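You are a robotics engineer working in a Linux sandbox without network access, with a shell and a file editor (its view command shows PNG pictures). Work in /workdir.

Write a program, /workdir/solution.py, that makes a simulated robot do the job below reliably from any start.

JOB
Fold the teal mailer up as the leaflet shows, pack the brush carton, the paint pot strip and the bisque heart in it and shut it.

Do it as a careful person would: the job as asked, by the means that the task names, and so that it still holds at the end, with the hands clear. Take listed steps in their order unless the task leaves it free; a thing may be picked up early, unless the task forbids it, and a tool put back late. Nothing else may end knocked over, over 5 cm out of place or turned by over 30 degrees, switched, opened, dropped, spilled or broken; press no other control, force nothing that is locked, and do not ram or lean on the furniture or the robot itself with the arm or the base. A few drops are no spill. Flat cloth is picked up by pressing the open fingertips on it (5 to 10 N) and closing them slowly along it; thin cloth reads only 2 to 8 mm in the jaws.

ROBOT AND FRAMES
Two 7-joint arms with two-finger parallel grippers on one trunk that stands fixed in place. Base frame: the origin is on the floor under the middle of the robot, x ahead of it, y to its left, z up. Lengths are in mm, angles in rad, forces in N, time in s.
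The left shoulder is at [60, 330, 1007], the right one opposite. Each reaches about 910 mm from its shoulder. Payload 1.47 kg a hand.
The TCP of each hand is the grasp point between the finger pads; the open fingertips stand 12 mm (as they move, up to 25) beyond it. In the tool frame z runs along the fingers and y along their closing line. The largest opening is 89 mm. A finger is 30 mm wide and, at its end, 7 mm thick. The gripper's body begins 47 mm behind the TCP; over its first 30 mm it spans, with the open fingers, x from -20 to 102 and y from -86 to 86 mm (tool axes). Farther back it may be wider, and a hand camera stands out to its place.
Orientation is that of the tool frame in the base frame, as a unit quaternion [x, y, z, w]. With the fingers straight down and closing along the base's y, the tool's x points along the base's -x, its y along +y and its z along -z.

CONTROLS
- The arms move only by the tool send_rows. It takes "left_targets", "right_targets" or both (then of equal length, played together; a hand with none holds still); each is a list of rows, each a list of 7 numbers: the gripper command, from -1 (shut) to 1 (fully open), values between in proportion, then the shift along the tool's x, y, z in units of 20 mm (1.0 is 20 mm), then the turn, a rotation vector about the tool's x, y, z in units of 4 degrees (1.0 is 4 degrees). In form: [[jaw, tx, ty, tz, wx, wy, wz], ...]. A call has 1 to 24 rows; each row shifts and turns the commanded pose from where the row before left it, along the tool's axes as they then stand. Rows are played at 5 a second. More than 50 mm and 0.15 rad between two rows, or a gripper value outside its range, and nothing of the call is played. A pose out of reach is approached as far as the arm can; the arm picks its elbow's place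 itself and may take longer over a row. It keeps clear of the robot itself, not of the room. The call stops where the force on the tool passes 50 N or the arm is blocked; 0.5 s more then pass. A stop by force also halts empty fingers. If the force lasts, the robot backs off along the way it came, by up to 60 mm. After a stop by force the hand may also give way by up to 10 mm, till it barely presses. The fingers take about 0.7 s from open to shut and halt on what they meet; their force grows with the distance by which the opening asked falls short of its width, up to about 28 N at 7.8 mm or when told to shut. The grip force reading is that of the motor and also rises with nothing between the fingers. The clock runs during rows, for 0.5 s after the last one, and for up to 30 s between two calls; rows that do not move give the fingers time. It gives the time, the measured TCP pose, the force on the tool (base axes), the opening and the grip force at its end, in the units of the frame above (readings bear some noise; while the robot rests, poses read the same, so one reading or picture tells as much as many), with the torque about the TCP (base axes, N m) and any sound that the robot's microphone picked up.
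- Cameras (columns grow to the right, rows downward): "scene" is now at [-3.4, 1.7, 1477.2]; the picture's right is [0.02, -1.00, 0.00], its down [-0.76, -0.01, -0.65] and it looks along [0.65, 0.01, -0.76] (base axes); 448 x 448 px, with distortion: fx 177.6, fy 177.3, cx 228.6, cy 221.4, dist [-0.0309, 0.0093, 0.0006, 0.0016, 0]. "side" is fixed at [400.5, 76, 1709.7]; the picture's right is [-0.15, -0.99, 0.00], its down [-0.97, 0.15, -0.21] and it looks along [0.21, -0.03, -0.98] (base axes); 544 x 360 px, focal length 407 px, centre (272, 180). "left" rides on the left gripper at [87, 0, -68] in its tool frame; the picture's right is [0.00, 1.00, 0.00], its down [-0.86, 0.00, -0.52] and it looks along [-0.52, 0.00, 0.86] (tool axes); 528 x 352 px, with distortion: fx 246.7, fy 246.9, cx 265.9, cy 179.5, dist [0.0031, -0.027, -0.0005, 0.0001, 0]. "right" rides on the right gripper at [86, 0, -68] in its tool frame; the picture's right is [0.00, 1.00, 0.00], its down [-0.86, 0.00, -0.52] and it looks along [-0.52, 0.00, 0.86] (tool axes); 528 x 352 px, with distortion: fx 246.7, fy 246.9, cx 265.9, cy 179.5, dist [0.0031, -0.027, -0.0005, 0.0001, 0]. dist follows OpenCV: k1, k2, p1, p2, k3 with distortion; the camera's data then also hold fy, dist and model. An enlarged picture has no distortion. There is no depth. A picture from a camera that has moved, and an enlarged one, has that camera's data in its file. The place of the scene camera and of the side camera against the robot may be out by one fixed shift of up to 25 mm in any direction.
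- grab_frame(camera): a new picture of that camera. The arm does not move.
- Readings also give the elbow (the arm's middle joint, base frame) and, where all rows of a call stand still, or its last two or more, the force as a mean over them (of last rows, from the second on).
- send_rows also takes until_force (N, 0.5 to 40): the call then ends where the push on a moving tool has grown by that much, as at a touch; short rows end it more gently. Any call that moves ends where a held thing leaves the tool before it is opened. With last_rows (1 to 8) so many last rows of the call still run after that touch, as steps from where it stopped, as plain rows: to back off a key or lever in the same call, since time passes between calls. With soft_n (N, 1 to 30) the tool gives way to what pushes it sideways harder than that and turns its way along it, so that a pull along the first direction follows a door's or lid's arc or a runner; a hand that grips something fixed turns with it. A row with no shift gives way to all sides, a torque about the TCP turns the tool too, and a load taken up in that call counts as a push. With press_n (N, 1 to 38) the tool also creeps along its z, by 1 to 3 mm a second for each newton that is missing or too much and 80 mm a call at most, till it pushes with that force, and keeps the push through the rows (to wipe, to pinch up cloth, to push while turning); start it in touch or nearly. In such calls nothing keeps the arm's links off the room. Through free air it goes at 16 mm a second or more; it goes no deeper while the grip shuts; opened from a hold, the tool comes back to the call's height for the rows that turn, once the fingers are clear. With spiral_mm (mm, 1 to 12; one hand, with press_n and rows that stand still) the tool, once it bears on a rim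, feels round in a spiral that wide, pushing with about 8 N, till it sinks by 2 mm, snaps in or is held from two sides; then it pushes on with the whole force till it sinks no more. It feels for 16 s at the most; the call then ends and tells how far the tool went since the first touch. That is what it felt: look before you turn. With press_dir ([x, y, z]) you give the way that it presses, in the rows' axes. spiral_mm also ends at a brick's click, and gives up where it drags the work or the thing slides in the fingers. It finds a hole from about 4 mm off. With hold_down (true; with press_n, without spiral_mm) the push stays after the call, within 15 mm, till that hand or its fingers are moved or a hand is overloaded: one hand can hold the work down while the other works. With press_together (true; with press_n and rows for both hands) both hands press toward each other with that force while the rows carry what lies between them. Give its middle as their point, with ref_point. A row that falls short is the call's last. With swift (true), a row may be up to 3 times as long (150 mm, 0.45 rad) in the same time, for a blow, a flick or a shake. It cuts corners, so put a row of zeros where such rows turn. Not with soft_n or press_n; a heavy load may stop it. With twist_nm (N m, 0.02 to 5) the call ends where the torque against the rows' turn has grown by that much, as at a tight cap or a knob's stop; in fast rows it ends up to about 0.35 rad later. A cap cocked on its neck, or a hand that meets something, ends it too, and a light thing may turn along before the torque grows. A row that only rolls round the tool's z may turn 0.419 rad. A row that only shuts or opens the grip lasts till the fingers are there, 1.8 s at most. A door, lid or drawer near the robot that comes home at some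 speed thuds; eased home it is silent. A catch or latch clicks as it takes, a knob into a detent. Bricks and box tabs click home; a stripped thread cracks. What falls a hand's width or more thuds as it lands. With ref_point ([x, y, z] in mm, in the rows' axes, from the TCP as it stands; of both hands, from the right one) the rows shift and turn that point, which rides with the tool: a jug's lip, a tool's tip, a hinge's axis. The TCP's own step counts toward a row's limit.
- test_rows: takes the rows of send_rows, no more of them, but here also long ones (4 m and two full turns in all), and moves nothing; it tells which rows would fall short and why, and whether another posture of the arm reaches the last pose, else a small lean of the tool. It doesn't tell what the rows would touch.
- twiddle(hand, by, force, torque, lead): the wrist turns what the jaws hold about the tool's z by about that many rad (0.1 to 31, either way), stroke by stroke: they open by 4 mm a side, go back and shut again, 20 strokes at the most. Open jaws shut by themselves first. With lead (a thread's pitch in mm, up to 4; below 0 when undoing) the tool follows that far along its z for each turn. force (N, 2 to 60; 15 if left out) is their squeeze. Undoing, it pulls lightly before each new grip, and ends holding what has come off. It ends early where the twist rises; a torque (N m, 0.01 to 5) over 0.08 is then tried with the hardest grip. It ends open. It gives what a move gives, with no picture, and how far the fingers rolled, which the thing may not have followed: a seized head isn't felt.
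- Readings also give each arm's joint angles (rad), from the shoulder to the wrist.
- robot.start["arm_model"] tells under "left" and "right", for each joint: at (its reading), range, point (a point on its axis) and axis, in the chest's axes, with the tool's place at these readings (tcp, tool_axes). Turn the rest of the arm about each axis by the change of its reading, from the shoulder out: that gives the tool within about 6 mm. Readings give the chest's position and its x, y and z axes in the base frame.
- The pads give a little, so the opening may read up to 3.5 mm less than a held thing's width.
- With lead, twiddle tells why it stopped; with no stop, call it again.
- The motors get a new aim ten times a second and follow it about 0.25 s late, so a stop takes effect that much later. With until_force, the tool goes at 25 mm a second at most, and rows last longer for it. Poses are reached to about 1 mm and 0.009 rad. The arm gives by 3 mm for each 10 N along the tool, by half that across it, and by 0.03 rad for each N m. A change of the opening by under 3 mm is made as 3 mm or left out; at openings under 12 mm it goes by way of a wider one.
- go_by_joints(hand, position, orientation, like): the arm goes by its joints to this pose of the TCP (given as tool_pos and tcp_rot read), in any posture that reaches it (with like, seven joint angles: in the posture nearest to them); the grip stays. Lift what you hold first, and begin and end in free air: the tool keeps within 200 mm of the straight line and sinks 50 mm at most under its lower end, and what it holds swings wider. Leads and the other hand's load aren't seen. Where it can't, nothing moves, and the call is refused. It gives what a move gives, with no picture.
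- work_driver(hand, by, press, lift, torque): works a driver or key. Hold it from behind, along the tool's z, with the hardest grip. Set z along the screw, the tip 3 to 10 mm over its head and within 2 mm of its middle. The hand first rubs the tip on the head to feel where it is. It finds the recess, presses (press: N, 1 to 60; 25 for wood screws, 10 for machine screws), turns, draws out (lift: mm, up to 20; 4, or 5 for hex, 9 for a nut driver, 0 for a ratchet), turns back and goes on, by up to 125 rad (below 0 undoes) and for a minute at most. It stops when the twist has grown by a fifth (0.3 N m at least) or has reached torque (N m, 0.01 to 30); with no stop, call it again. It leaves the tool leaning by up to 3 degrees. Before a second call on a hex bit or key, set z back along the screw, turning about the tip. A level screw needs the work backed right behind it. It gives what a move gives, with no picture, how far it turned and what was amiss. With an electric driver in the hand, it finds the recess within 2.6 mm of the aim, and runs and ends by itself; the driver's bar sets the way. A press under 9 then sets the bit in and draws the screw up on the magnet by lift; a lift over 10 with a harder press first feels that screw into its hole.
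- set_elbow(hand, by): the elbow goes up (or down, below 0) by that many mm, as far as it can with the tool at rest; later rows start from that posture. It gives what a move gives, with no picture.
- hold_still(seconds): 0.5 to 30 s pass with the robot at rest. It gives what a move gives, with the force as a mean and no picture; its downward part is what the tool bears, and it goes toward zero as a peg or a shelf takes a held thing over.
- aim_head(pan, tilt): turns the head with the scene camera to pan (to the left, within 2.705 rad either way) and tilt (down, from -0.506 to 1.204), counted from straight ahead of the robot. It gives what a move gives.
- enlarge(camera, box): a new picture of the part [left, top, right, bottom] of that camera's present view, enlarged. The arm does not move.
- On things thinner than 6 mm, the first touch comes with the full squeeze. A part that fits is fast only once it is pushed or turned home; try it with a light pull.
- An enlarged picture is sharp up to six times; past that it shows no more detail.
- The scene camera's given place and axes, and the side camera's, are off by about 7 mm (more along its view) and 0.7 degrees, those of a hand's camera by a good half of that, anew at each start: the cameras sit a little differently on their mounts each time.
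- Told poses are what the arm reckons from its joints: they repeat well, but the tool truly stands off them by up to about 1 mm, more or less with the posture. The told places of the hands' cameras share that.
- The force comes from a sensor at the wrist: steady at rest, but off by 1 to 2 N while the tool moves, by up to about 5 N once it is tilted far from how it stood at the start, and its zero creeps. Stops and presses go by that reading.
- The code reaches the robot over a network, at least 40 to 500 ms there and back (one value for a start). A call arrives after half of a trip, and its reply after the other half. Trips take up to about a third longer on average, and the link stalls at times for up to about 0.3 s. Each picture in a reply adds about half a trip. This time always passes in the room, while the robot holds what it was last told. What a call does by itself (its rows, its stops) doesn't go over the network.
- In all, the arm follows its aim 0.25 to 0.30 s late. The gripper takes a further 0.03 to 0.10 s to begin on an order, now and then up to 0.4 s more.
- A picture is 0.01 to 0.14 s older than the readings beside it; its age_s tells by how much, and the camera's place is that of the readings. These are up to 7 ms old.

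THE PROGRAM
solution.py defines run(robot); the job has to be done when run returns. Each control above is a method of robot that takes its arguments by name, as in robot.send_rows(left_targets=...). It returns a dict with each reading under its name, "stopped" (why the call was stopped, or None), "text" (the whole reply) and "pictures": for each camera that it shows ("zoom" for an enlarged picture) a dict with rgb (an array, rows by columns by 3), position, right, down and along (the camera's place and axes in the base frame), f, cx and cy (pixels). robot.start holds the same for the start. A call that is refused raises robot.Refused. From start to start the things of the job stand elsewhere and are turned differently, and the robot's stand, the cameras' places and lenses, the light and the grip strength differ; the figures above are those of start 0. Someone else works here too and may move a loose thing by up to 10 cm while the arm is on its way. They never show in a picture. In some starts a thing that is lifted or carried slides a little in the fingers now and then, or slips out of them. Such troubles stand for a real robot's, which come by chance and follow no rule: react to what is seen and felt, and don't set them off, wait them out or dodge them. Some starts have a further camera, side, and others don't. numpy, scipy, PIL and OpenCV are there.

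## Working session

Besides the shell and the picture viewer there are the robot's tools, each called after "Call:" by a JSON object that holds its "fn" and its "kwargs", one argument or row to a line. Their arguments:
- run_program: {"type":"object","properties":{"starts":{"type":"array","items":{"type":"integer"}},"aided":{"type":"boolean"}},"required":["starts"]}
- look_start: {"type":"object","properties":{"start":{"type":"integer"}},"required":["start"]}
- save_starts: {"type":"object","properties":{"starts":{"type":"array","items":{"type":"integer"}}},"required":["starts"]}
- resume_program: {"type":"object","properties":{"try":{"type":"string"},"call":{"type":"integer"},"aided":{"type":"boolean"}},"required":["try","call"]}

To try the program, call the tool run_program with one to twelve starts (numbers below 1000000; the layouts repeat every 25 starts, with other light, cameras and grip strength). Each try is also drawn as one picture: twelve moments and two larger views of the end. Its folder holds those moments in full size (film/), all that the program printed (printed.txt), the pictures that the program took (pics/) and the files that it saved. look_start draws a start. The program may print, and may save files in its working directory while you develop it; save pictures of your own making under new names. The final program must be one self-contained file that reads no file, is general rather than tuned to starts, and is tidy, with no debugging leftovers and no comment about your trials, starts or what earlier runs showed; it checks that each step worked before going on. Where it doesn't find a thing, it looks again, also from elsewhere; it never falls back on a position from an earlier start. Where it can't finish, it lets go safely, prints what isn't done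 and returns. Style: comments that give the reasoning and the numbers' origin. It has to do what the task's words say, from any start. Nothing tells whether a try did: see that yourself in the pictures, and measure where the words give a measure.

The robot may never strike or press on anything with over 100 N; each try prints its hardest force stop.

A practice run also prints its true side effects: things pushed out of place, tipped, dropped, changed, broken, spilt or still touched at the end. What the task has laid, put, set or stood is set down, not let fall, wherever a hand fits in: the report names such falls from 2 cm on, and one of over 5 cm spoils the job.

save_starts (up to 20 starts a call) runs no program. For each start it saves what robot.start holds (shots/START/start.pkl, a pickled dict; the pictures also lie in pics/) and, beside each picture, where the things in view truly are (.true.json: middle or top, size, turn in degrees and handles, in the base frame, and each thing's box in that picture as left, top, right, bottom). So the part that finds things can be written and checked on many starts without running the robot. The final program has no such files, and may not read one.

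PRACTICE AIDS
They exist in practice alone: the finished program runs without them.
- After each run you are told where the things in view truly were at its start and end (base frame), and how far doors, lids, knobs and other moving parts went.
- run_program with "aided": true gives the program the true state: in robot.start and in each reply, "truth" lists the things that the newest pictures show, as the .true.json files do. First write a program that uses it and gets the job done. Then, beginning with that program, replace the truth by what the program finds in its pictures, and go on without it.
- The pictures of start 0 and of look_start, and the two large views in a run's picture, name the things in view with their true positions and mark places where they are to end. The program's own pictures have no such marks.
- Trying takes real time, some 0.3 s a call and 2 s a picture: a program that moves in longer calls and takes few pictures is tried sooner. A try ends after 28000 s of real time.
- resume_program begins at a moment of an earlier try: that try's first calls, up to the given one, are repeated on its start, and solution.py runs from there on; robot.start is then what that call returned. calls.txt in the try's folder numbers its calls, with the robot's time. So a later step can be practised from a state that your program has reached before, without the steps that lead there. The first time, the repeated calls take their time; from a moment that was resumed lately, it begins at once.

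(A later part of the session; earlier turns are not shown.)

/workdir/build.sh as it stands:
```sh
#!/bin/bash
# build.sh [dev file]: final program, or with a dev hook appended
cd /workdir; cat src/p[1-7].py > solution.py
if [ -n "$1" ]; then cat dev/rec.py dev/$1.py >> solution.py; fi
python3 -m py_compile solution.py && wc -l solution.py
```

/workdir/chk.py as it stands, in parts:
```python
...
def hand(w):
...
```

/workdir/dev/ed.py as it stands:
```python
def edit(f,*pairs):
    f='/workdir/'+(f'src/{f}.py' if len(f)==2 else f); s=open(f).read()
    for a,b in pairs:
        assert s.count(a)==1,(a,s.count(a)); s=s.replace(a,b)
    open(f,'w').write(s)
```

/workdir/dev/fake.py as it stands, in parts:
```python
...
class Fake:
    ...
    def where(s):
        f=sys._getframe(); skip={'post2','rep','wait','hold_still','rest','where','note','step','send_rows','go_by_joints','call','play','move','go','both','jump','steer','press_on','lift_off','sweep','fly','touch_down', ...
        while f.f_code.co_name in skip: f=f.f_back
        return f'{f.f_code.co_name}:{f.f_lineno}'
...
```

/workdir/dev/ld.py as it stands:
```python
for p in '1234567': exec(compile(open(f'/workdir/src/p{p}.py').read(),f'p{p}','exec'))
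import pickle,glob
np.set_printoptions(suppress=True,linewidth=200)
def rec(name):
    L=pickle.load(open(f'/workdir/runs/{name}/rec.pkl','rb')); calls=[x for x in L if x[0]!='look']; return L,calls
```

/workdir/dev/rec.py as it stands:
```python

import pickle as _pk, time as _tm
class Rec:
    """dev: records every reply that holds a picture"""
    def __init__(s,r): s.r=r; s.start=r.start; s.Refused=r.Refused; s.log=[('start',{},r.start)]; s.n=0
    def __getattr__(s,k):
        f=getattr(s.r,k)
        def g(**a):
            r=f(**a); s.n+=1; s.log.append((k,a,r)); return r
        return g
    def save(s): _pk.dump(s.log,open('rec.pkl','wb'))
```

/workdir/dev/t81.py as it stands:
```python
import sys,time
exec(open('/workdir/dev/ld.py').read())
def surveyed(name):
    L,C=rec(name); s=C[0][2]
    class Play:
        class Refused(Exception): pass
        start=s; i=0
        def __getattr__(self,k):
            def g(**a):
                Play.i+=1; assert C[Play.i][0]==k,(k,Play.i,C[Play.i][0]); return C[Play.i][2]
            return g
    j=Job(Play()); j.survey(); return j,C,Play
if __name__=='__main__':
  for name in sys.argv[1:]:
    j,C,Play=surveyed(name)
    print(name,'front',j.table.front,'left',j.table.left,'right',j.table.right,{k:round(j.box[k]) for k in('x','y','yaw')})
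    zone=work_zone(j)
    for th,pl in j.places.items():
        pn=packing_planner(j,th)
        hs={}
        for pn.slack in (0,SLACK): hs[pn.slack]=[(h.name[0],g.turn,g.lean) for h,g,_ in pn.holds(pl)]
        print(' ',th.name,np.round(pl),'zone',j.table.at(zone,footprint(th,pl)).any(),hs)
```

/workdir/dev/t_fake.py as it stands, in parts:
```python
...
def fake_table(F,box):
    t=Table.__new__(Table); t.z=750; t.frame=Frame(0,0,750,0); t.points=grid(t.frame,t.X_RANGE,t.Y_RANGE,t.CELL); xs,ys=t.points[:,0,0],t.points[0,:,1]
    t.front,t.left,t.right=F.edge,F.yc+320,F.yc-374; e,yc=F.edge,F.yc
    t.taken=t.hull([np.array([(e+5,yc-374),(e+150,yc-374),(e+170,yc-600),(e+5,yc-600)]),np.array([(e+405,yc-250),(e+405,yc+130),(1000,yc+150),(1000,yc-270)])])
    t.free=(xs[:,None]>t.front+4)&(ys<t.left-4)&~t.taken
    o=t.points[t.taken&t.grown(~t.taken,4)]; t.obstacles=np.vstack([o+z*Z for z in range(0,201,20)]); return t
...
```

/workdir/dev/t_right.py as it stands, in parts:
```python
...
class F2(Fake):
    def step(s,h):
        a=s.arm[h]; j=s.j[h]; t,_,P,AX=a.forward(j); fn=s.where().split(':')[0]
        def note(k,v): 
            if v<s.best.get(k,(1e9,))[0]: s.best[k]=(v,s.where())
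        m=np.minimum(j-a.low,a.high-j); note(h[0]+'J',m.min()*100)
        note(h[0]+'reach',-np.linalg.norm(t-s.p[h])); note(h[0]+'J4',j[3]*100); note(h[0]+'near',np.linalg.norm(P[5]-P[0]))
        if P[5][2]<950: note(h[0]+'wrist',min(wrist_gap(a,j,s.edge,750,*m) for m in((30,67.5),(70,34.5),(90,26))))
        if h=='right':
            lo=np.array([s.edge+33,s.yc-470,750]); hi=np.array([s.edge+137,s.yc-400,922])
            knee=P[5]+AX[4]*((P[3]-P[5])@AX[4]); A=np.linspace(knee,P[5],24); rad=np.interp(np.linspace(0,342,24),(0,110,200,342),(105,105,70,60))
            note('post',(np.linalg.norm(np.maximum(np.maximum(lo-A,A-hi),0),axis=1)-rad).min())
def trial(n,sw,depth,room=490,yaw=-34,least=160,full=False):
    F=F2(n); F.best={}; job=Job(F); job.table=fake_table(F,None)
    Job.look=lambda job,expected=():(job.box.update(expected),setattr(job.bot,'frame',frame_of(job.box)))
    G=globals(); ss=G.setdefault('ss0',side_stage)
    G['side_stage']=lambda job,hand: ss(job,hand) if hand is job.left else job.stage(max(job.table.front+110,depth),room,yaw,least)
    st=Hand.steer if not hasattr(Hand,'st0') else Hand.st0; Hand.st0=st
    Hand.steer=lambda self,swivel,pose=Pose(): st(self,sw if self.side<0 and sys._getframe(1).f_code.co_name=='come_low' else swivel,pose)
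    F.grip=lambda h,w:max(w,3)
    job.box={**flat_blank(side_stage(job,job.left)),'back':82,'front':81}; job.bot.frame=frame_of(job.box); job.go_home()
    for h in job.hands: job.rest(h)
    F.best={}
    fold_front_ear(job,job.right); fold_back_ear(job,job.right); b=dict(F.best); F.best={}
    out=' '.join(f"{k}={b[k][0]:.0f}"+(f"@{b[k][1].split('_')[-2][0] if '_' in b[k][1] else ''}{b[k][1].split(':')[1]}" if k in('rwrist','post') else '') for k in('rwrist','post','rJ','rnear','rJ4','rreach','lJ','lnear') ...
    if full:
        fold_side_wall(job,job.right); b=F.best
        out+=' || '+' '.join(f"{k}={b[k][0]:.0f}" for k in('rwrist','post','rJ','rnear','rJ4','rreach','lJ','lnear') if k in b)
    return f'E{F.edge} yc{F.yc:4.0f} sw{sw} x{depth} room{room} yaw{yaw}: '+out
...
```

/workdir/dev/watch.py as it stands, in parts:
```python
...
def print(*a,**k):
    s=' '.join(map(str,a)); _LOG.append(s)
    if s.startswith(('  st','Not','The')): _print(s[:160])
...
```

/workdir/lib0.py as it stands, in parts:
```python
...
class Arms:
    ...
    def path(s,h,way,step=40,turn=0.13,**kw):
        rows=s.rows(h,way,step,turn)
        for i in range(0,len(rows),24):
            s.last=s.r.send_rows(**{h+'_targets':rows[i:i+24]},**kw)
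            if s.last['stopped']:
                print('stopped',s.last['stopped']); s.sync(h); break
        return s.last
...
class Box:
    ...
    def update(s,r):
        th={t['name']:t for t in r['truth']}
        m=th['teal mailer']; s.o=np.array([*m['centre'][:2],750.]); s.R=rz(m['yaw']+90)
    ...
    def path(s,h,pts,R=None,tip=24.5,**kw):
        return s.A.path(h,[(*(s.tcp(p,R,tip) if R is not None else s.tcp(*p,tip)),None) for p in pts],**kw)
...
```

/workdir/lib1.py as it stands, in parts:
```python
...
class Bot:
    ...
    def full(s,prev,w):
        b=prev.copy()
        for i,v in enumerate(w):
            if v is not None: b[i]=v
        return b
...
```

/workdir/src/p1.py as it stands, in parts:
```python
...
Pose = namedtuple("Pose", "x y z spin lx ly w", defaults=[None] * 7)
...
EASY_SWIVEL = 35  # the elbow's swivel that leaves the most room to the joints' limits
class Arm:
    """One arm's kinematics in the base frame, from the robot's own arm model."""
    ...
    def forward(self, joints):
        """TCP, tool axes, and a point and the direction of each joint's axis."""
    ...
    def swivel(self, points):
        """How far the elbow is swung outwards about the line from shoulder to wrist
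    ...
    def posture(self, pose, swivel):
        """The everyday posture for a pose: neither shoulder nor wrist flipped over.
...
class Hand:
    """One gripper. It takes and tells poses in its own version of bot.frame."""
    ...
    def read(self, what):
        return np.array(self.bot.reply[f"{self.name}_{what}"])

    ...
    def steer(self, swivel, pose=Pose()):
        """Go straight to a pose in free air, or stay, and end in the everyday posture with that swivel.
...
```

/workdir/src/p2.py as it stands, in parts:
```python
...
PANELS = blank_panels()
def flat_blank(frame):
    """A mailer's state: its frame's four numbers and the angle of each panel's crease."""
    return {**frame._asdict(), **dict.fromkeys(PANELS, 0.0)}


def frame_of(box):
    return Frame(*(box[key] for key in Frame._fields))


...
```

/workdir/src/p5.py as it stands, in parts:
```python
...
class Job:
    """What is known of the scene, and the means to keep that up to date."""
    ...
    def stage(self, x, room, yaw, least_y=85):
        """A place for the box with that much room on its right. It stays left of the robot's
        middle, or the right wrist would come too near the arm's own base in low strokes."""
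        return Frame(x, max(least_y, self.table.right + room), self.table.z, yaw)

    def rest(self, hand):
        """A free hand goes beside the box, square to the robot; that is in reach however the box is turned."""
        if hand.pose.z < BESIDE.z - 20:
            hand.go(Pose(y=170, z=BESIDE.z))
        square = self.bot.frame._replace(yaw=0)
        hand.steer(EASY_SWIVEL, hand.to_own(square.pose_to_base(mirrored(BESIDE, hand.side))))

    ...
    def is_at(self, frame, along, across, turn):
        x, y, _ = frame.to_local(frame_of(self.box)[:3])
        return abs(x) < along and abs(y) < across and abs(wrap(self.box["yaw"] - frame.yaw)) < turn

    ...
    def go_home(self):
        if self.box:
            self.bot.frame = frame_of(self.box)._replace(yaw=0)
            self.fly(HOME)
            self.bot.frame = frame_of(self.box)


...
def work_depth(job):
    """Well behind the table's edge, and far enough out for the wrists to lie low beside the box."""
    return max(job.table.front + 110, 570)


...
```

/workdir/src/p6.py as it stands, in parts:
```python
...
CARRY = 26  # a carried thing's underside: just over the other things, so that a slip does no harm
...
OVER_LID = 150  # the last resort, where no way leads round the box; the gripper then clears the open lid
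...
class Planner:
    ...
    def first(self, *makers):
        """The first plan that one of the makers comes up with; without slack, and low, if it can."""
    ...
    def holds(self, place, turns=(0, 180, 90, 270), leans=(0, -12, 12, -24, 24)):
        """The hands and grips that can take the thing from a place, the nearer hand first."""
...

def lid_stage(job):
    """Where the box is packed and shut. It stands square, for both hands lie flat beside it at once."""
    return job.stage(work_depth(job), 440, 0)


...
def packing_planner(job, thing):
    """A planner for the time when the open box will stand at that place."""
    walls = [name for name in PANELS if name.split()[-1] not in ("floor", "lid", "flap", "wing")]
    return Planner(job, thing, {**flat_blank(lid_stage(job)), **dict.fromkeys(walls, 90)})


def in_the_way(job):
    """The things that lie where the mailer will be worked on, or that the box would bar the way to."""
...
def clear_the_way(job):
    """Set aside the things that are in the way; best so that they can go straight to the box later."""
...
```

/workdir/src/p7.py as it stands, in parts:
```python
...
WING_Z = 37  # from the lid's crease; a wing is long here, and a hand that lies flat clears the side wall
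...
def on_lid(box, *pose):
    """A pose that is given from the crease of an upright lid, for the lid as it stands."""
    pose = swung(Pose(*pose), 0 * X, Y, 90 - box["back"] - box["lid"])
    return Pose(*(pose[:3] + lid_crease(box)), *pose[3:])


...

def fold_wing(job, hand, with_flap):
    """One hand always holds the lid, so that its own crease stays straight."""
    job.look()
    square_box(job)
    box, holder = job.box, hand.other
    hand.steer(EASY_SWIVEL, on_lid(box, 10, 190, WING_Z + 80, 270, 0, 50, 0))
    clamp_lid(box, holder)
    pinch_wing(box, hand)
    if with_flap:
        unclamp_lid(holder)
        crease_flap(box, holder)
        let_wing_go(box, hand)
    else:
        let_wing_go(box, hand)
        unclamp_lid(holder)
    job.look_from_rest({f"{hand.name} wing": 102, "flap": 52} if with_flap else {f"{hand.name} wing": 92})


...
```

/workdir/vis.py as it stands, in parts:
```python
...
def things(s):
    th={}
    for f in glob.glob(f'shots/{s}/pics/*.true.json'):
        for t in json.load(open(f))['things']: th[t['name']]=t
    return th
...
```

```bash
cd /workdir; cat > /tmp/e.py <<'E'
import sys; sys.path.insert(0,'/workdir/dev')
from ed import edit
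edit('p6',('''# The outline of a tall thing takes in its foot and some shadow, and the balls round a finger are
# generous. So if there is no other way, the planner lets them overlap by this much.
SLACK = 16
''','''# The outline of a tall thing takes in up to 40 mm of its shadow, and the balls round a finger are
# generous. So if there is no other way, the planner lets them overlap: by this much, at last by twice that.
SLACK = 16
'''),
('''        for (self.slack, self.height), make in itertools.product(
                ((0, CARRY), (SLACK, CARRY), (SLACK, OVER_LID)), makers):
''','''        resorts = (0, CARRY), *itertools.product((SLACK, 1.4 * SLACK, 2 * SLACK), (CARRY, OVER_LID))
        for (self.slack, self.height), make in itertools.product(resorts, makers):
'''),
('''        planner = packing_planner(job, thing)
        return planner.first(lambda: any(planner.holds(place)))
''','''        planner = packing_planner(job, thing)
        planner.slack = SLACK
        return any(planner.holds(place))
'''))
E
python3 /tmp/e.py; cat > dev/t81d.py <<'E'
import sys
sys.argv=sys.argv[:1]; __name__='x'
exec(open('/workdir/dev/t81.py').read())
j,C,Play=surveyed('059_start81')
def move_on_table(job,thing,plan):
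    print(thing.name,plan.hand.name,plan.grip,np.round(plan.goal),round(time.time()-t0)); job.places[thing]=plan.goal
t0=time.time(); print([t.name for t in in_the_way(j)]); clear_the_way(j); print([t.name for t in in_the_way(j)])
E
export OMP_NUM_THREADS=1 OPENBLAS_NUM_THREADS=1; python3 dev/t81d.py; ./build.sh; TO=400 python3 dev/t_fake.py 3
```

```text
['brush carton', 'paint pot strip']
brush carton right Grip(turn=0, lean=24) [ 724. -216.  749.   90.] 1
paint pot strip left Grip(turn=0, lean=0) [ 532. -168.  749.   90.] 2
[]
2050 solution.py
3 E430.0 yc148.0 t=771 cpu=11 strip:l270/-12>(198,-292) carton:r270/12>box strip:l90/12>box heart:r315/24>(126,-124) heart:l0/12>box 
      lift_front_wall:278 l:J7=0.19 | fetch:218 r:ITEMpa=12 | pinch_wing:45 r:ARMPOST=22 | shut_lid:126 l:NOPOSTURE=0
```

```bash
cd /workdir; cat dev/contacts.py; cat > dev/t78.py <<'E'
exec(open('/workdir/dev/ld.py').read())
L,C=rec('059_start78'); s=C[0][2]; A=Arm(s,'right'); edge,yc=430,148
lo=np.array([edge+33,yc-470,750]); hi=np.array([edge+137,yc-400,922])
for i in range(500,535):
    k,a,r=C[i]
    if 'right_joint angles' not in r: continue
    if k=='send_rows' and 'right_targets' not in a: continue
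    if k=='go_by_joints' and a['hand']!='right': continue
    j=np.array(r['right_joint angles']); t,R,P,AX=A.forward(j)
    knee=P[5]+AX[4]*((P[3]-P[5])@AX[4]); F=np.linspace(knee,P[5],18); d=np.linalg.norm(np.maximum(np.maximum(lo-F,F-hi),0),axis=1)
    print(i,k,np.round(t),'sw',round(A.swivel(P)[0]),'knee',np.round(knee),'wrist',np.round(P[5]),'d',np.round(d[::2]),np.round(j,2),r['stopped'],np.round(r['right_force']))
print(C[508][2]['text'][:1500])
E
python3 dev/t78.py
```

```text
"""dev: right-arm states at blocks and near the post/table in recorded runs"""
import sys
exec(open('/workdir/dev/ld.py').read())
sys.path.insert(0,'/workdir')
LAY={}
for ns,v in (((0,2,7,20,24),(480,98)),((19,),(480,-2)),((1,5,8,9,10,23),(430,-2)),((11,12,13,14,21),(430,48)),((4,6,15,17),(430,98)),((3,16,22),(430,148)),((18,),(430,-52))):
    for n in ns: LAY[n]=v
rows=[]
for d in sorted(glob.glob('/workdir/runs/05[1268]_start*')):
    name=d.split('/')[-1]
    try: L,C=rec(name)
    except Exception as e: continue
    edge,yc=LAY[int(name.split('start')[1])%25]; A=Arm(C[0][2],'right')
    for i,(k,a,r) in enumerate(C):
        if 'right_joint angles' not in r or k=='start': continue
        st=r.get('stopped') or ''
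        q=np.array(r['right_joint angles']); tcp,tool,P,ax=A.forward(q)
        if P[5][2]<960 or 'blocked' in st: rows.append(dict(name=name,i=i,edge=edge,yc=yc,q=q,P=P,ax=ax,tcp=tcp,tool=tool,blocked='blocked' in st and 'right' in st,st=st,F=r['right_force'],sw=A.swivel(P)[0]))
pickle.dump(rows,open('/workdir/dev/contacts.pkl','wb'))
print(len(rows))
for r in rows:
    if r['blocked']:
        o=np.array([r['edge'],r['yc'],750]); P,ax=r['P'],r['ax']; knee=P[5]+ax[4]*((P[3]-P[5])@ax[4])
        print(r['name'],r['i'],r['edge'],r['yc'],'sw %.0f'%r['sw'],'knee',np.round(knee-o),'wr',np.round(P[5]-o),'a6',np.round(ax[5],2),'tcp',np.round(r['tcp']-o),'F',np.round(r['F']),'fore' if 'forearm' in r['st'] else r['st'][45:70])
503 go_by_joints [642.   1. 940.] sw 35 knee [ 344. -393. 1242.] wrist [ 583. -195. 1098.] d [348. 320. 294. 271. 252. 235. 218. 202. 190.] [-0.35  0.8   0.9   1.53  0.34  0.85 -1.45] None [-0. -1. -0.]
504 send_rows [641.   1. 940.] sw 35 knee [ 344. -393. 1242.] wrist [ 582. -195. 1098.] d [349. 320. 294. 271. 252. 235. 218. 203. 190.] [-0.36  0.8   0.91  1.54  0.34  0.84 -1.45] None [ 0.  0. -0.]
508 send_rows [655.  43. 865.] sw 51 knee [ 400. -418. 1132.] wrist [ 593. -181.  978.] d [239. 208. 179. 156. 137. 119. 101.  88.  88.] [-0.37  1.16  1.02  1.5   0.45  0.67 -1.74] stopped in row 5 (right hand): the force on the tool passed its limit at 50 N (the readings are from after the stop); the commanded pose is now the measured one [ 0. -0. -1.]
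512 send_rows [655.  25. 875.] sw 51 knee [ 394. -431. 1141.] wrist [ 594. -199.  988.] d [254. 222. 192. 167. 147. 129. 111.  94.  86.] [-0.42  1.13  1.03  1.52  0.45  0.7  -1.74] stopped in row 3 (right hand): the arm was blocked; the commanded pose is now the measured one [ 0. -0. -2.]
513 send_rows [ 655.   23. 1009.] sw 46 knee [ 354. -429. 1215.] wrist [ 591. -206. 1109.] d [331. 303. 279. 258. 243. 231. 218. 206. 196.] [-0.46  0.92  1.1   1.49  0.48  0.82 -1.55] None [ 0. -0. -1.]
515 go_by_joints [ 553.  -11. 1014.] sw 35 knee [ 264. -439. 1301.] wrist [ 477. -215. 1153.] d [443. 411. 380. 351. 325. 301. 279. 258. 241.] [-0.86  0.59  1.38  1.99  0.49  0.68 -1.54] None [ 0.  0. -0.]
516 send_rows [ 553.  -11. 1014.] sw 35 knee [ 264. -438. 1301.] wrist [ 478. -215. 1153.] d [443. 411. 380. 351. 325. 301. 279. 258. 241.] [-0.85  0.59  1.38  1.98  0.49  0.68 -1.54] None [ 0. -0. -0.]
523 go_by_joints [598.  -6. 977.] sw 36 knee [ 308. -420. 1273.] wrist [ 532. -207. 1126.] d [396. 365. 336. 310. 286. 266. 247. 230. 215.] [-0.58  0.69  1.12  1.78  0.39  0.75 -1.48] None [ 0. -0. -0.]
524 go_by_joints [643.  -1. 941.] sw 35 knee [ 344. -394. 1241.] wrist [ 585. -197. 1098.] d [348. 319. 293. 271. 252. 235. 218. 202. 190.] [-0.35  0.81  0.9   1.53  0.34  0.85 -1.45] None [-0. -0.  0.]
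525 send_rows [643.  -1. 940.] sw 35 knee [ 344. -393. 1241.] wrist [ 586. -197. 1099.] d [348. 319. 293. 271. 252. 235. 219. 203. 190.] [-0.35  0.81  0.9   1.52  0.34  0.86 -1.44] None [-0.  0. -0.]
529 send_rows [654.  85. 860.] sw 52 knee [ 410. -388. 1119.] wrist [ 593. -141.  969.] d [215. 186. 163. 144. 127. 110.  99. 100. 113.] [-0.26  1.2   1.01  1.42  0.46  0.63 -1.72] None [ 0. -0. -0.]
530 send_rows [614.  87. 856.] sw 54 knee [ 407. -402. 1129.] wrist [ 553. -137.  970.] d [229. 198. 172. 151. 132. 114. 102. 102. 115.] [-0.35  1.16  1.07  1.63  0.5   0.51 -1.78] None [ 2. -1.  1.]
531 send_rows [598. 103. 857.] sw 54 knee [ 408. -395. 1130.] wrist [ 537. -120.  971.] d [227. 198. 173. 152. 133. 116. 109. 114. 129.] [-0.34  1.16  1.09  1.67  0.52  0.46 -1.78] None [ 1. -3. -1.]
532 send_rows [614. 104. 856.] sw 54 knee [ 410. -389. 1125.] wrist [ 554. -121.  968.] d [220. 191. 167. 148. 129. 113. 106. 112. 128.] [-0.3   1.18  1.06  1.59  0.5   0.5  -1.76] None [-1. -2. -0.]
533 send_rows [615. 119. 856.] sw 54 knee [ 413. -377. 1122.] wrist [ 555. -106.  967.] d [213. 186. 164. 145. 127. 114. 113. 122. 141.] [-0.26  1.19  1.06  1.55  0.49  0.5  -1.75] None [ 0. -3. -0.]
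534 send_rows [617. 132. 856.] sw 54 knee [ 415. -366. 1118.] wrist [556. -94. 967.] d [207. 182. 161. 143. 126. 117. 119. 131. 152.] [-0.22  1.2   1.05  1.52  0.49  0.49 -1.74] None [-1. -2. -1.]
time: 810.6
left_tool_pos: [626.7, 243.5, 911.3]
left_tcp_rot: [0.658, -0.623, 0.273, 0.324]
left_force: [-1.1, 0.4, 0.0]
left_wrist_torque: [-0.06, -0.11, 0.1]
left_grip_width: 3.1
left_gripper_force: 25.2
left_joint angles: [-0.92, 0.798, 1.016, 1.7, 0.248, 1.065, -1.688]
left_elbow: [234.0, 485.3, 1192.1]
right_tool_pos: [654.2, 43.3, 865.2]
right_tcp_rot: [0.599, 0.577, 0.363, -0.421]
right_force: [0.1, -0.1, -0.7]
right_wrist_torque: [0.12, 0.05, 0.03]
right_grip_width: 0.0
right_gripper_force: 0.0
right_joint angles: [-0.368, 1.161, 1.019, 1.497, 0.452, 0.67, -1.742]
right_elbow: [336.8, -389.1, 1098.9]
right joints allow a turn about the tool's z of: [5.061, -2.094]
the right forearm leant on something, up to 15 N
chest position: [-0.0, 0.2, 1006.8]
chest axes: [[1.0, 0.0, 0.0], [0.0, 1.0, 0.0], [0.0, 0.0, 1.0]]
head pan, tilt: [0.082, 0.93]
stops so far: 1, the hardest at 50 N
stopped in row 5 (right hand): the force on the tool passed its limit at 50 N (the readings are from after the stop); the commanded pose is now the measured one
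```

```bash
cd /workdir; cat > dev/leant.py <<'E'
import sys,os
exec(open('/workdir/dev/ld.py').read())
for d in sorted(glob.glob(f'/workdir/runs/{sys.argv[1]}_start*')):
    name=d.split('/')[-1]
    try: L,C=rec(name)
    except Exception: continue
    for i,(k,a,r) in enumerate(C):
        for l in r.get('text','').split('\n'):
            if 'leant' in l or 'thud' in l or 'blocked' in l or 'passed its limit' in l: print(name,i,k,l[:110])
E
python3 dev/leant.py '05[69]'; cat > dev/t_lid.py <<'E'
import sys
a=sys.argv[1]; sys.argv=sys.argv[:1]; __name__='x'
exec(open('/workdir/dev/t_right.py').read().replace('(0,110,200,342),(105,105,70,60)','(0,110,200,342),(105,105,88,88)'))
def trial(n,sw,room,dy=0):
    F=F2(n); F.best={}; job=Job(F); job.table=fake_table(F,None)
    Job.look=lambda job,expected=():(job.box.update(expected),setattr(job.bot,'frame',frame_of(job.box)))
    G=globals(); G['lid_stage']=lambda job: job.stage(work_depth(job),room,0)
    st=Hand.steer if not hasattr(Hand,'st0') else Hand.st0; Hand.st0=st
    Hand.steer=lambda self,swivel,pose=Pose(): st(self,sw if self.side<0 and sys._getframe(1).f_code.co_name=='fold_wing' else swivel,pose)
    F.grip=lambda h,w:max(w,7 if F.where().startswith('pinch_wing') else 3)
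    walls = [name for name in PANELS if name.split()[-1] not in ("floor", "lid", "flap", "wing")]
    job.box={**flat_blank(lid_stage(job)),**dict.fromkeys(walls,90)}; job.box['y']+=dy; job.bot.frame=frame_of(job.box); job.go_home()
    for h in job.hands: job.rest(h)
    out=''
    for f in (partial(fold_wing,job,job.left,False),partial(fold_wing,job,job.right,True),partial(shut_lid,job)):
        F.best={}; f(); b=F.best
        out+='\n     '+' '.join(f"{k}={b[k][0]:.0f}"+(f"@{b[k][1]}" if k=='post' else '') for k in('post','rJ','rnear','rJ4','rreach','lJ','lnear','lJ4') if k in b)
    return f'E{F.edge} yc{F.yc:4.0f} sw{sw} room{room} dy{dy}: '+out
for c in eval(a): print(trial(*c))
E
export OMP_NUM_THREADS=1 OPENBLAS_NUM_THREADS=1; python3 dev/t_lid.py "[(3,35,440,-6),(3,35,440,0),(0,35,440,0),(3,15,440),(3,15,465),(0,15,465),(18,15,465),(19,15,465)]"
```

```text
056_start29 233 send_rows the right forearm leant on something, up to 34 N
056_start29 233 send_rows stopped in row 5 (right hand): the arm was blocked; the commanded pose is now the measured one
056_start29 264 send_rows the right forearm leant on something, up to 6 N
056_start29 265 send_rows the right forearm leant on something, up to 7 N
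056_start29 271 send_rows the right forearm leant on something, up to 10 N
056_start36 247 hold_still the right forearm leant on something, up to 9 N
056_start36 248 send_rows the right forearm leant on something, up to 9 N
056_start38 234 send_rows the right forearm leant on something, up to 7 N
056_start38 235 hold_still the right forearm leant on something, up to 7 N
056_start38 236 send_rows the right forearm leant on something, up to 6 N
056_start39 245 send_rows the right forearm leant on something, up to 14 N
056_start39 245 send_rows stopped in row 5 (right hand): the arm was blocked; the commanded pose is now the measured one
056_start39 277 send_rows the right forearm leant on something, up to 8 N
056_start39 278 send_rows the right forearm leant on something, up to 12 N
056_start39 282 send_rows the right forearm leant on something, up to 8 N
056_start39 283 hold_still the right forearm leant on something, up to 8 N
056_start39 284 send_rows the right forearm leant on something, up to 14 N
056_start40 229 send_rows the right forearm leant on something, up to 39 N
056_start40 229 send_rows stopped in row 5 (right hand): the arm was blocked; the commanded pose is now the measured one
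056_start40 267 send_rows the right forearm leant on something, up to 7 N
056_start42 222 send_rows the right forearm leant on something, up to 23 N
056_start42 222 send_rows stopped in row 5 (right hand): the arm was blocked; the commanded pose is now the measured one
059_start78 508 send_rows the right forearm leant on something, up to 15 N
059_start78 508 send_rows stopped in row 5 (right hand): the force on the tool passed its limit at 50 N (the readings are from after the
059_start78 512 send_rows the right forearm leant on something, up to 21 N
059_start78 512 send_rows stopped in row 3 (right hand): the arm was blocked; the commanded pose is now the measured one
059_start97 159 send_rows heard: thud
E430.0 yc 148 sw35 room440 dy-6: 
     post=58@look_from_rest:73 rJ=109 rnear=443 rJ4=140 rreach=-0 lJ=93 lnear=488 lJ4=133
     post=-4@pinch_wing:45 rJ=84 rnear=443 rJ4=154 rreach=-0 lJ=108 lnear=451 lJ4=150
     post=58@look_from_rest:73 rJ=87 rnear=383 rJ4=140 rreach=-0 lJ=39 lnear=343 lJ4=137
E430.0 yc 148 sw35 room440 dy0: 
     post=60@look_from_rest:73 rJ=108 rnear=445 rJ4=138 rreach=-0 lJ=93 lnear=491 lJ4=132
     post=-2@pinch_wing:45 rJ=83 rnear=445 rJ4=153 rreach=-0 lJ=107 lnear=450 lJ4=150
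     post=60@look_from_rest:73 rJ=86 rnear=387 rJ4=138 rreach=-0 lJ=41 lnear=342 lJ4=137
E480.0 yc  98 sw35 room440 dy0: 
     post=67@look_from_rest:73 rJ=110 rnear=450 rJ4=142 rreach=-0 lJ=93 lnear=485 lJ4=134
     post=2@pinch_wing:45 rJ=86 rnear=450 rJ4=150 rreach=-0 lJ=113 lnear=476 lJ4=136
     post=66@look_from_rest:73 rJ=82 rnear=369 rJ4=145 rreach=-0 lJ=58 lnear=369 lJ4=118
E430.0 yc 148 sw15 room440 dy0: 
     post=60@look_from_rest:73 rJ=108 rnear=445 rJ4=138 rreach=-0 lJ=93 lnear=491 lJ4=132
     post=26@pinch_wing:45 rJ=82 rnear=445 rJ4=147 rreach=-0 lJ=107 lnear=450 lJ4=150
     post=60@look_from_rest:73 rJ=86 rnear=387 rJ4=138 rreach=-0 lJ=41 lnear=342 lJ4=137
E430.0 yc 148 sw15 room465 dy0: 
     post=72@look_from_rest:73 rJ=104 rnear=454 rJ4=128 rreach=-0 lJ=90 lnear=502 lJ4=123
     post=42@pinch_wing:45 rJ=84 rnear=454 rJ4=141 rreach=-0 lJ=105 lnear=448 lJ4=144
     post=72@look_from_rest:73 rJ=85 rnear=403 rJ4=127 rreach=-0 lJ=52 lnear=335 lJ4=140
E480.0 yc  98 sw15 room465 dy0: 
     post=79@look_from_rest:73 rJ=107 rnear=456 rJ4=135 rreach=-0 lJ=91 lnear=496 lJ4=127
     post=43@pinch_wing:45 rJ=85 rnear=456 rJ4=141 rreach=-0 lJ=111 lnear=472 lJ4=138
     post=78@look_from_rest:73 rJ=88 rnear=385 rJ4=136 rreach=-0 lJ=32 lnear=370 lJ4=120
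E430.0 yc -52 sw15 room465 dy0: 
     post=122@look_from_rest:73 rJ=101 rnear=419 rJ4=170 rreach=-0 lJ=99 lnear=439 lJ4=161
     post=87@pinch_wing:45 rJ=76 rnear=419 rJ4=164 rreach=-0 lJ=109 lnear=439 lJ4=136
     post=122@look_from_rest:73 rJ=71 rnear=341 rJ4=176 rreach=-0 lJ=39 lnear=383 lJ4=114
E480.0 yc  -2 sw15 room465 dy0: 
     post=89@look_from_rest:73 rJ=110 rnear=439 rJ4=159 rreach=-0 lJ=96 lnear=459 lJ4=149
     post=45@pinch_wing:45 rJ=80 rnear=439 rJ4=154 rreach=-0 lJ=112 lnear=459 lJ4=124
     post=89@look_from_rest:73 rJ=68 rnear=332 rJ4=166 rreach=-0 lJ=49 lnear=400 lJ4=97
```

```bash
cd /workdir; cat > /tmp/e.py <<'E'
import sys; sys.path.insert(0,'/workdir/dev')
from ed import edit
edit('p6',('job.stage(work_depth(job), 440, 0)','job.stage(work_depth(job), 450, 0)'),('job.is_at(lid_stage(job), 35, 45, 15)','job.is_at(lid_stage(job), 35, 25, 15)'))
edit('p7',('''    hand.steer(EASY_SWIVEL, on_lid(box, 10, 190, WING_Z + 80, 270, 0, 50, 0))
''','''    # The right elbow is kept high, for that forearm has to pass over the post.
    hand.steer(EASY_SWIVEL if hand is job.left else 15, on_lid(box, 10, 190, WING_Z + 80, 270, 0, 50, 0))
'''))
E
python3 /tmp/e.py; sed -i 's/(0,110,200,342),(105,105,70,60)/(0,110,200,342),(105,105,88,88)/' dev/fake.py; export OMP_NUM_THREADS=1 OPENBLAS_NUM_THREADS=1; ./build.sh; TO=560 python3 dev/t_fake.py 0 1 2 3 4 5 6 7 8 9 10 11 12 13 14 15 16 17 18 19 20 21 22 23 24
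```

```text
2051 solution.py
0 E480.0 yc98.0 t=798 cpu=17 carton:r90/0>(76,-290) strip:l180/-12>(340,190) carton:r90/12>box strip:l180/-12>(76,262) strip:l90/12>box heart:r0/12>box 
      put_down:225 r:ARMPOST=24 | set_down:299 r:ARMPOST=20 | set_down:301 r:ARMPOST=18
1 E430.0 yc-2.0 t=778 cpu=11 carton:r0/0>(246,-238) carton:r90/12>box strip:l180/12>(126,266) strip:l270/12>box heart:r0/12>box 
      raise_side_wall:430 r:NEAR=255
2 E480.0 yc98.0 t=802 cpu=17 strip:l90/24>(148,-314) heart:r0/12>(196,-410) carton:r180/-12>(76,-98) carton:l90/12>box strip:r90/12>box heart:r0/12>box 
      fetch:218 l:J4straight=0.62 | put_down:225 l:J4straight=0.61 | set_down:299 l:J4straight=0.61 | set_down:301 l:J4straight=0.61 | put_down:227 l:J4straight=0.60 | withdraw:181 r:J4straight=0.50 r:UNREACH=-120 | go_home:107 r:POST=13 | fetch:208 r:ARMPOST=11 | fetch:213 r:ARMPOST=11 | fetch:217 r:ARMPOST=19
3 E430.0 yc148.0 t=774 cpu=11 strip:l270/-12>(198,-292) carton:r270/12>box strip:l90/12>box heart:r315/24>(126,-100) heart:l0/12>box 
      lift_front_wall:278 l:J7=0.19 | look_in_box:303 r:J4straight=0.65 | shut_lid:127 l:NOPOSTURE=0
4 E430.0 yc98.0 t=753 cpu=10 strip:l90/0>(78,-314) carton:r270/12>box strip:r90/12>box heart:r0/12>box 
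      shut_lid:127 l:NOPOSTURE=0
5 E430.0 yc-2.0 t=803 cpu=21 strip:l0/12>(366,170) carton:r90/12>box strip:l180/-12>(126,266) strip:l270/12>box heart:r180/12>box 
      fetch:218 l:LEAF=12 | put_down:225 l:LEAF=12 | set_down:299 l:LEAF=12 | set_down:301 l:LEAF=12 | put_down:227 l:LEAF=12 | raise_side_wall:430 r:NEAR=255 | fetch:208 l:LEAF=12 | fetch:213 l:LEAF=12 | fetch:217 l:LEAF=12
6 E430.0 yc98.0 t=772 cpu=11 strip:l0/0>(126,-242) carton:r0/0>(126,-98) carton:l90/12>box strip:r90/12>box heart:r90/12>box 
      drag_by_notches:154 r:J7=0.12 | drag_by_notches:156 r:J7=0.14 | shut_lid:127 l:NOPOSTURE=0
7 E480.0 yc98.0 t=786 cpu=16 strip:l90/12>(76,-290) carton:r90/12>box strip:r90/12>box heart:r270/-24>(76,-98) heart:l90/12>box 
      fetch:207 r:ARMPOST=20 | fetch:208 r:ARMPOST=3 | fetch:213 r:ARMPOST=3 | fetch:217 r:ARMPOST=11 | fetch:218 r:J4straight=0.59
8 E430 yc-2 t=791 cpu=12 strip:l90/12>(54,-286) carton:r0/-24>(126,-94) carton:r270/12>box strip:r90/12>box heart:r0/12>box 
      raise_side_wall:430 r:NEAR=255 | fetch:207 r:LEAF=11 | fetch:208 r:LEAF=3 | fetch:213 r:LEAF=3 | fetch:217 r:LEAF=3
9 E430.0 yc-2.0 t=778 cpu=17 strip:l90/24>(54,-310) carton:r90/12>box strip:r90/12>box heart:r0/12>box 
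      fetch:218 l:J4straight=0.63 | raise_side_wall:430 r:NEAR=255
10 E430.0 yc-2.0 t=761 cpu=15 strip:l0/-12>(54,-262) carton:r270/12>box strip:r90/12>box heart:r0/12>box 
      drag_by_notches:154 l:J7=0.15 | drag_by_notches:156 l:J7=0.18 | raise_side_wall:430 r:NEAR=255
11 E430.0 yc48.0 t=779 cpu=25 strip:l0/-12>(390,216) carton:r90/12>box strip:l0/-12>(126,264) strip:l90/12>box heart:r90/12>box 
      fetch:218 l:J4straight=0.62 | raise_side_wall:430 r:NEAR=255 | shut_lid:161 l:J7=0.15
12 E430.0 yc48.0 t=752 cpu=19 strip:l0/-12>(126,-264) carton:r90/12>box strip:r90/12>box heart:r0/12>box 
      raise_side_wall:430 r:NEAR=255 | fetch:193 r:J7=0.19 | fetch:207 r:J7=0.19 | fetch:208 r:J7=0.18 | fetch:213 r:J7=0.18 | fetch:217 r:J7=0.18 | fetch:218 r:ITEMpa=12 | shut_lid:161 l:J7=0.15
13 E430.0 yc48.0 t=789 cpu=30 strip:l0/-12>(390,240) carton:r90/12>box strip:l0/-12>(126,264) strip:l90/12>box heart:r180/12>box 
      raise_side_wall:430 r:NEAR=255 | fetch:208 r:ARMPOST=18 | fetch:213 r:ARMPOST=18 | shut_lid:161 l:J7=0.15
14 E430.0 yc48.0 t=754 cpu=19 strip:l90/12>(54,-312) carton:r90/12>box strip:r90/12>box heart:r0/12>box 
      raise_side_wall:430 r:NEAR=255 | fetch:218 r:ITEMbi=11 | shut_lid:127 l:NOPOSTURE=0 | shut_lid:161 l:J7=0.17
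15 E430.0 yc98.0 t=746 cpu=16 strip:l0/0>(54,-242) carton:r90/12>box strip:r270/12>box heart:r180/12>box 
      shut_lid:127 l:NOPOSTURE=0
16 E430.0 yc148.0 t=840 cpu=27 strip:l0/24>(390,212) heart:r0/0>(78,-292) carton:r180/24>(126,-100) carton:l270/12>box strip:l180/-24>(126,260) strip:l270/12>box heart:l0/12>box 
      set_down:301 r:ARMPOST=24 | lift_front_wall:278 l:J7=0.19 | shut_lid:127 l:NOPOSTURE=0
17 E430.0 yc98.0 t=757 cpu=17 strip:r0/-12>(246,-410) carton:r90/12>box strip:r90/12>box heart:r180/12>box 
      fetch:208 r:J4straight=0.62 r:ARMPOST=8 | fetch:213 r:J4straight=0.62 r:ARMPOST=8 | fetch:217 r:J4straight=0.61 r:ARMPOST=15 | drag_by_notches:154 r:J7=0.06 | drag_by_notches:156 r:J7=0.10 | fetch:207 r:ARMPOST=23 | shut_lid:127 l:NOPOSTURE=0
18 E430.0 yc-52.0 t=820 cpu=107 strip:l0/-12>(366,220) carton:r90/12>box strip:l0/-12>(294,268) strip:l90/12>box heart:r0/12>box 
      raise_side_wall:430 r:NEAR=255 | fetch:208 r:ARMPOST=24 | fetch:213 r:ARMPOST=24
19 E480.0 yc-2.0 t=774 cpu=20 strip:l270/24>(52,-310) carton:r90/12>box strip:r270/12>box heart:r0/24>(76,-94) heart:r0/12>box 
      
20 E480.0 yc98.0 t=786 cpu=17 strip:l0/-12>(52,-266) carton:r0/0>(76,-98) carton:l90/12>box strip:r90/12>box heart:r180/12>box 
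      
21 E430.0 yc48.0 t=795 cpu=21 strip:l90/0>(54,-288) carton:r270/-24>(126,-96) carton:r90/12>box strip:r90/12>box heart:r0/12>box 
      raise_side_wall:430 r:NEAR=255 | fetch:193 r:ARMPOST=9 | fetch:207 r:ARMPOST=-10 | fetch:208 r:ARMPOST=-20 | fetch:213 r:ARMPOST=-20 | fetch:217 r:ARMPOST=-13 | fetch:218 r:ARMPOST=-11 r:ITEMbi=12 | shut_lid:161 l:J7=0.15
22 E430.0 yc148.0 t=828 cpu=29 strip:l0/-12>(390,212) carton:r270/12>box strip:l0/-12>(126,260) strip:l90/12>box heart:l270/12>box 
      drag_by_pressing:180 r:J7=0.08 | drag_by_pressing:182 r:J7=0.08 | drag_by_pressing:183 r:J7=0.10 | lift_front_wall:278 l:J7=0.19 | look_in_box:303 r:J4straight=0.63 | shut_lid:127 l:NOPOSTURE=0
23 E430.0 yc-2.0 t=787 cpu=25 strip:l0/12>(366,170) carton:r90/12>box strip:l180/-12>(126,266) strip:l270/12>box heart:r45/12>box 
      fetch:218 l:LEAF=12 | put_down:225 l:LEAF=12 | set_down:299 l:LEAF=12 | set_down:301 l:LEAF=12 | put_down:227 l:LEAF=12 | raise_side_wall:430 r:NEAR=255 | fetch:208 l:LEAF=12 | fetch:213 l:LEAF=12 | fetch:217 l:LEAF=12
24 E480 yc98 t=765 cpu=17 strip:l0/24>(340,166) carton:r90/12>box strip:l180/-12>(76,262) strip:l270/12>box heart:r270/12>box 
      
```

```bash
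cd /workdir; cat > /tmp/e.py <<'E'
import sys; sys.path.insert(0,'/workdir/dev')
from ed import edit
edit('p6',('''    @staticmethod
    def reaches(hand, pose):
        joints = hand.arm.posture(pose, EASY_SWIVEL)
        return joints is not None and joints[Arm.ELBOW] > 0.6
''','''    def reaches(self, hand, pose):
        """Whether the arm gets to a base-frame pose with its elbow bent and its forearm off the tall things."""
        joints = hand.arm.posture(pose, EASY_SWIVEL)
        if joints is None or joints[Arm.ELBOW] < 0.6:
            return False
        forearm = np.linspace(*hand.arm.forward(joints)[2][[Arm.ELBOW, Arm.WRIST]], 12)
        return self.rest.query(forearm)[0].min() + self.slack > ARM_RADIUS
'''))
edit('p1',('''EASY_SWIVEL = 35  # the elbow's swivel that leaves the most room to the joints' limits
''','''EASY_SWIVEL = 35  # the elbow's swivel that leaves the most room to the joints' limits
ARM_RADIUS = 85  # covers the links round the lines from joint to joint
'''),('np.full(len(links), 85)','np.full(len(links), ARM_RADIUS)'))
E
python3 /tmp/e.py; export OMP_NUM_THREADS=1 OPENBLAS_NUM_THREADS=1; ./build.sh; TO=560 python3 dev/t_fake.py 0 2 7 13 16 17 18 21 | sed 's/ | raise_side_wall:[0-9]* r:NEAR=255//'
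```

```text
2055 solution.py
0 E480.0 yc98.0 t=799 cpu=22 carton:r90/12>(76,-290) strip:l180/-12>(340,190) carton:r90/12>box strip:l180/-12>(76,262) strip:l90/12>box heart:r0/12>box 
      
2 E480.0 yc98.0 t=804 cpu=25 strip:l90/24>(148,-314) heart:r0/12>(196,-410) carton:r90/-24>(76,-98) carton:l90/12>box strip:r90/12>box heart:r0/12>box 
      fetch:221 l:J4straight=0.62 | put_down:228 l:J4straight=0.61 | set_down:300 l:J4straight=0.61 | set_down:302 l:J4straight=0.61 | put_down:230 l:J4straight=0.60 | withdraw:184 r:J4straight=0.50 r:UNREACH=-120 | go_home:107 r:POST=13 | fetch:211 r:J4straight=0.64 | fetch:216 r:J4straight=0.64 | fetch:220 r:J4straight=0.64
7 E480.0 yc98.0 t=806 cpu=23 strip:l90/12>(76,-290) carton:r0/0>(76,-98) carton:l90/12>box strip:r90/12>box heart:r270/-24>(76,-98) heart:l90/12>box 
      
13 E430.0 yc48.0 t=795 cpu=27 strip:l0/-12>(390,240) carton:r270/12>box strip:l0/-12>(126,264) strip:l90/12>box heart:r180/12>box 
      raise_side_wall:430 r:NEAR=255 | shut_lid:161 l:J7=0.15
16 E430.0 yc148.0 t=840 cpu=25 strip:l0/24>(390,212) heart:r0/12>(78,-292) carton:r180/24>(126,-100) carton:l270/12>box strip:l180/-24>(126,260) strip:l270/12>box heart:l0/12>box 
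      lift_front_wall:278 l:J7=0.19 | shut_lid:127 l:NOPOSTURE=0
17 E430.0 yc98.0 t=749 cpu=17 strip:r0/-12>(246,-410) carton:r270/12>box strip:r90/12>box heart:r180/12>box 
      fetch:211 r:J4straight=0.62 | fetch:216 r:J4straight=0.62 | fetch:220 r:J4straight=0.61 | drag_by_notches:154 r:J7=0.06 | drag_by_notches:156 r:J7=0.10 | shut_lid:127 l:NOPOSTURE=0
18 E430.0 yc-52.0 t=815 cpu=109 strip:l0/-12>(366,220) carton:r90/12>box strip:l0/-12>(294,268) strip:l90/12>box heart:r90/12>box 
      raise_side_wall:430 r:NEAR=255
21 E430.0 yc48.0 t=795 cpu=22 strip:l90/0>(54,-288) carton:r0/12>(126,-96) carton:r90/12>box strip:r90/12>box heart:r0/12>box 
      raise_side_wall:430 r:NEAR=255 | shut_lid:161 l:J7=0.15
```

```bash
cd /workdir; export OMP_NUM_THREADS=1 OPENBLAS_NUM_THREADS=1; TRACE=r TO=560 python3 dev/t_fake.py 2 | grep -n -B12 -A6 -m2 withdraw; grep -l . runs/05[1269]_start{2,27,52,77}/printed.txt 2>/dev/null
```

```text
3-go_home:107            r [-1.17  0.58  1.38  1.95  0.47  0.96 -1.69] jump [ 572. -156. 1014.]
4-go_home:107            r [-1.17  0.58  1.38  1.95  0.47  0.96 -1.69] sw 35 [ 572. -156. 1014.]
5-fetch:195              r [-0.44  0.57  1.19  1.45 -0.59  1.67 -0.3 ] jump [ 549. -146. 1019.]
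6-fetch:196              r [-0.39  0.78  1.03  1.72 -0.79  1.29 -0.14] sw 38 [ 555. -137.  829.]
7-fetch:210              r [-0.39  0.82  1.    1.76 -0.83  1.24 -0.12] sw 38 [ 552. -142.  800.]
8-fetch:211              r [-0.39  0.84  0.98  1.78 -0.86  1.2  -0.11] sw 38 [ 549. -146.  780.]
9-fetch:216              r [-0.39  0.84  0.98  1.78 -0.86  1.2  -0.11] sw 38 [ 549. -146.  780.]
10-fetch:220              r [-0.41  0.8   1.01  1.77 -0.82  1.24 -0.13] sw 38 [ 549. -146.  806.]
11-fetch:221              r [-0.41  1.03  0.78  1.15 -0.62  1.41  0.32] sw 37 [ 681. -312.  806.]
12-put_down:228           r [-0.41  1.05  0.77  1.16 -0.63  1.38  0.33] sw 37 [ 681. -312.  789.]
13-set_down:302           r [-0.41  1.06  0.76  1.16 -0.64  1.37  0.33] sw 37 [ 681. -312.  782.]
14-put_down:230           r [-0.41  1.    0.79  1.13 -0.61  1.46  0.32] sw 37 [ 681. -312.  830.]
15:withdraw:184           r [ 0.    1.11  0.56  0.5  -0.52  2.14  0.07] sw 29 [ 681. -312. 1021.]
16-go_home:107            r [-1.17  0.58  1.38  1.95  0.47  0.96 -1.69] jump [ 572. -156. 1014.]
17-go_home:107            r [-1.17  0.58  1.38  1.95  0.47  0.96 -1.69] sw 35 [ 572. -156. 1014.]
18-slide_to_edge:199      r [ 0.12  0.62  0.41  1.06 -0.24  1.51  1.79] jump [ 648. -104. 1024.]
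19-slide_to_edge:199      r [ 0.12  0.62  0.41  1.06 -0.24  1.51  1.79] sw 15 [ 648. -104. 1024.]
20-drag_by_pressing:180   r [ 0.26  0.93  0.34  1.23 -0.32  1.03  2.08] sw 16 [653. -22. 781.]
21-drag_by_pressing:183   r [ 0.37  0.81  0.31  1.47 -0.29  0.9   2.47] sw 13 [580.  33. 771.]
--
150-go_home:107            r [-0.89  0.59  1.34  1.95  0.48  0.76 -1.58] jump [ 570.  -46. 1014.]
151-go_home:107            r [-0.89  0.59  1.34  1.95  0.48  0.76 -1.58] sw 35 [ 570.  -46. 1014.]
152-fetch:195              r [-0.19  0.78  0.85  1.04 -0.97  1.61  1.76] jump [ 714. -258. 1011.]
153-fetch:196              r [ 0.04  1.26  0.71  0.66 -1.11  1.44  1.77] sw 38 [ 782. -231.  818.]
154-fetch:210              r [ 0.02  1.3   0.7   0.66 -1.12  1.4   1.77] sw 38 [ 786. -243.  791.]
155-fetch:211              r [ 0.02  1.33  0.69  0.64 -1.12  1.37  1.77] sw 38 [ 788. -251.  773.]
156-fetch:216              r [ 0.02  1.33  0.69  0.64 -1.12  1.37  1.77] sw 38 [ 788. -251.  773.]
157-fetch:220              r [ 0.02  1.3   0.7   0.64 -1.11  1.4   1.75] sw 38 [ 788. -251.  799.]
158-fetch:221              r [-0.23  0.79  1.    1.95 -1.4   0.84  1.57] sw 37 [550.   0. 799.]
159-put_down:228           r [-0.21  0.82  0.97  1.94 -1.44  0.82  1.6 ] sw 37 [550.   0. 782.]
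160-set_down:302           r [-0.2   0.83  0.96  1.94 -1.45  0.82  1.61] sw 37 [550.   0. 775.]
161-put_down:230           r [-0.26  0.74  1.05  1.95 -1.34  0.85  1.53] sw 36 [550.  -0. 823.]
162:withdraw:184           r [-0.47  0.51  1.39  1.8  -0.93  1.1   1.2 ] sw 32 [ 550.   -0. 1011.]
163-go_home:107            r [-0.89  0.59  1.34  1.95  0.48  0.76 -1.58] jump [ 570.  -46. 1014.]
164-go_home:107            r [-0.89  0.59  1.34  1.95  0.48  0.76 -1.58] sw 35 [ 570.  -46. 1014.]
165-go_home:107            r [-0.89  0.59  1.34  1.95  0.48  0.76 -1.58] jump [ 570.  -46. 1014.]
166-go_home:107            r [-0.89  0.59  1.34  1.95  0.48  0.76 -1.58] sw 35 [ 570.  -46. 1014.]
167-fetch:194              r [-2.47  0.59  2.19  2.19 -0.13  1.39 -1.72] jump [ 400. -438. 1023.]
168-go_home:107            r [-0.89  0.59  1.34  1.95  0.48  0.76 -1.58] jump [ 570.  -46. 1014.]
runs/051_start2/printed.txt
runs/052_start2/printed.txtTraceback (most recent call last):
  File "/workdir/dev/t_fake.py", line 42, in <module>
    for n in map(int,sys.argv[1:]): play(n)
                                    ~~~~^^^
  File "/workdir/dev/t_fake.py", line 41, in play
    del G['print']; print(n,f'E{F.edge} yc{F.yc} t={F.t:.0f} cpu={time.time()-t:.0f}',*log,'\n     ',F.report(),flush=True)
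                    ~~~~~^^^^^^^^^^^^^^^^^^^^^^^^^^^^^^^^^^^^^^^^^^^^^^^^^^^^^^^^^^^^^^^^^^^^^^^^^^^^^^^^^^^^^^^^^^^^^^^^^^
BrokenPipeError: [Errno 32] Broken pipe
```

```bash
cd /workdir; rm -rf keep/src_065; cp -r src keep/src_065; ./build.sh watch
```

```text
2114 solution.py
```

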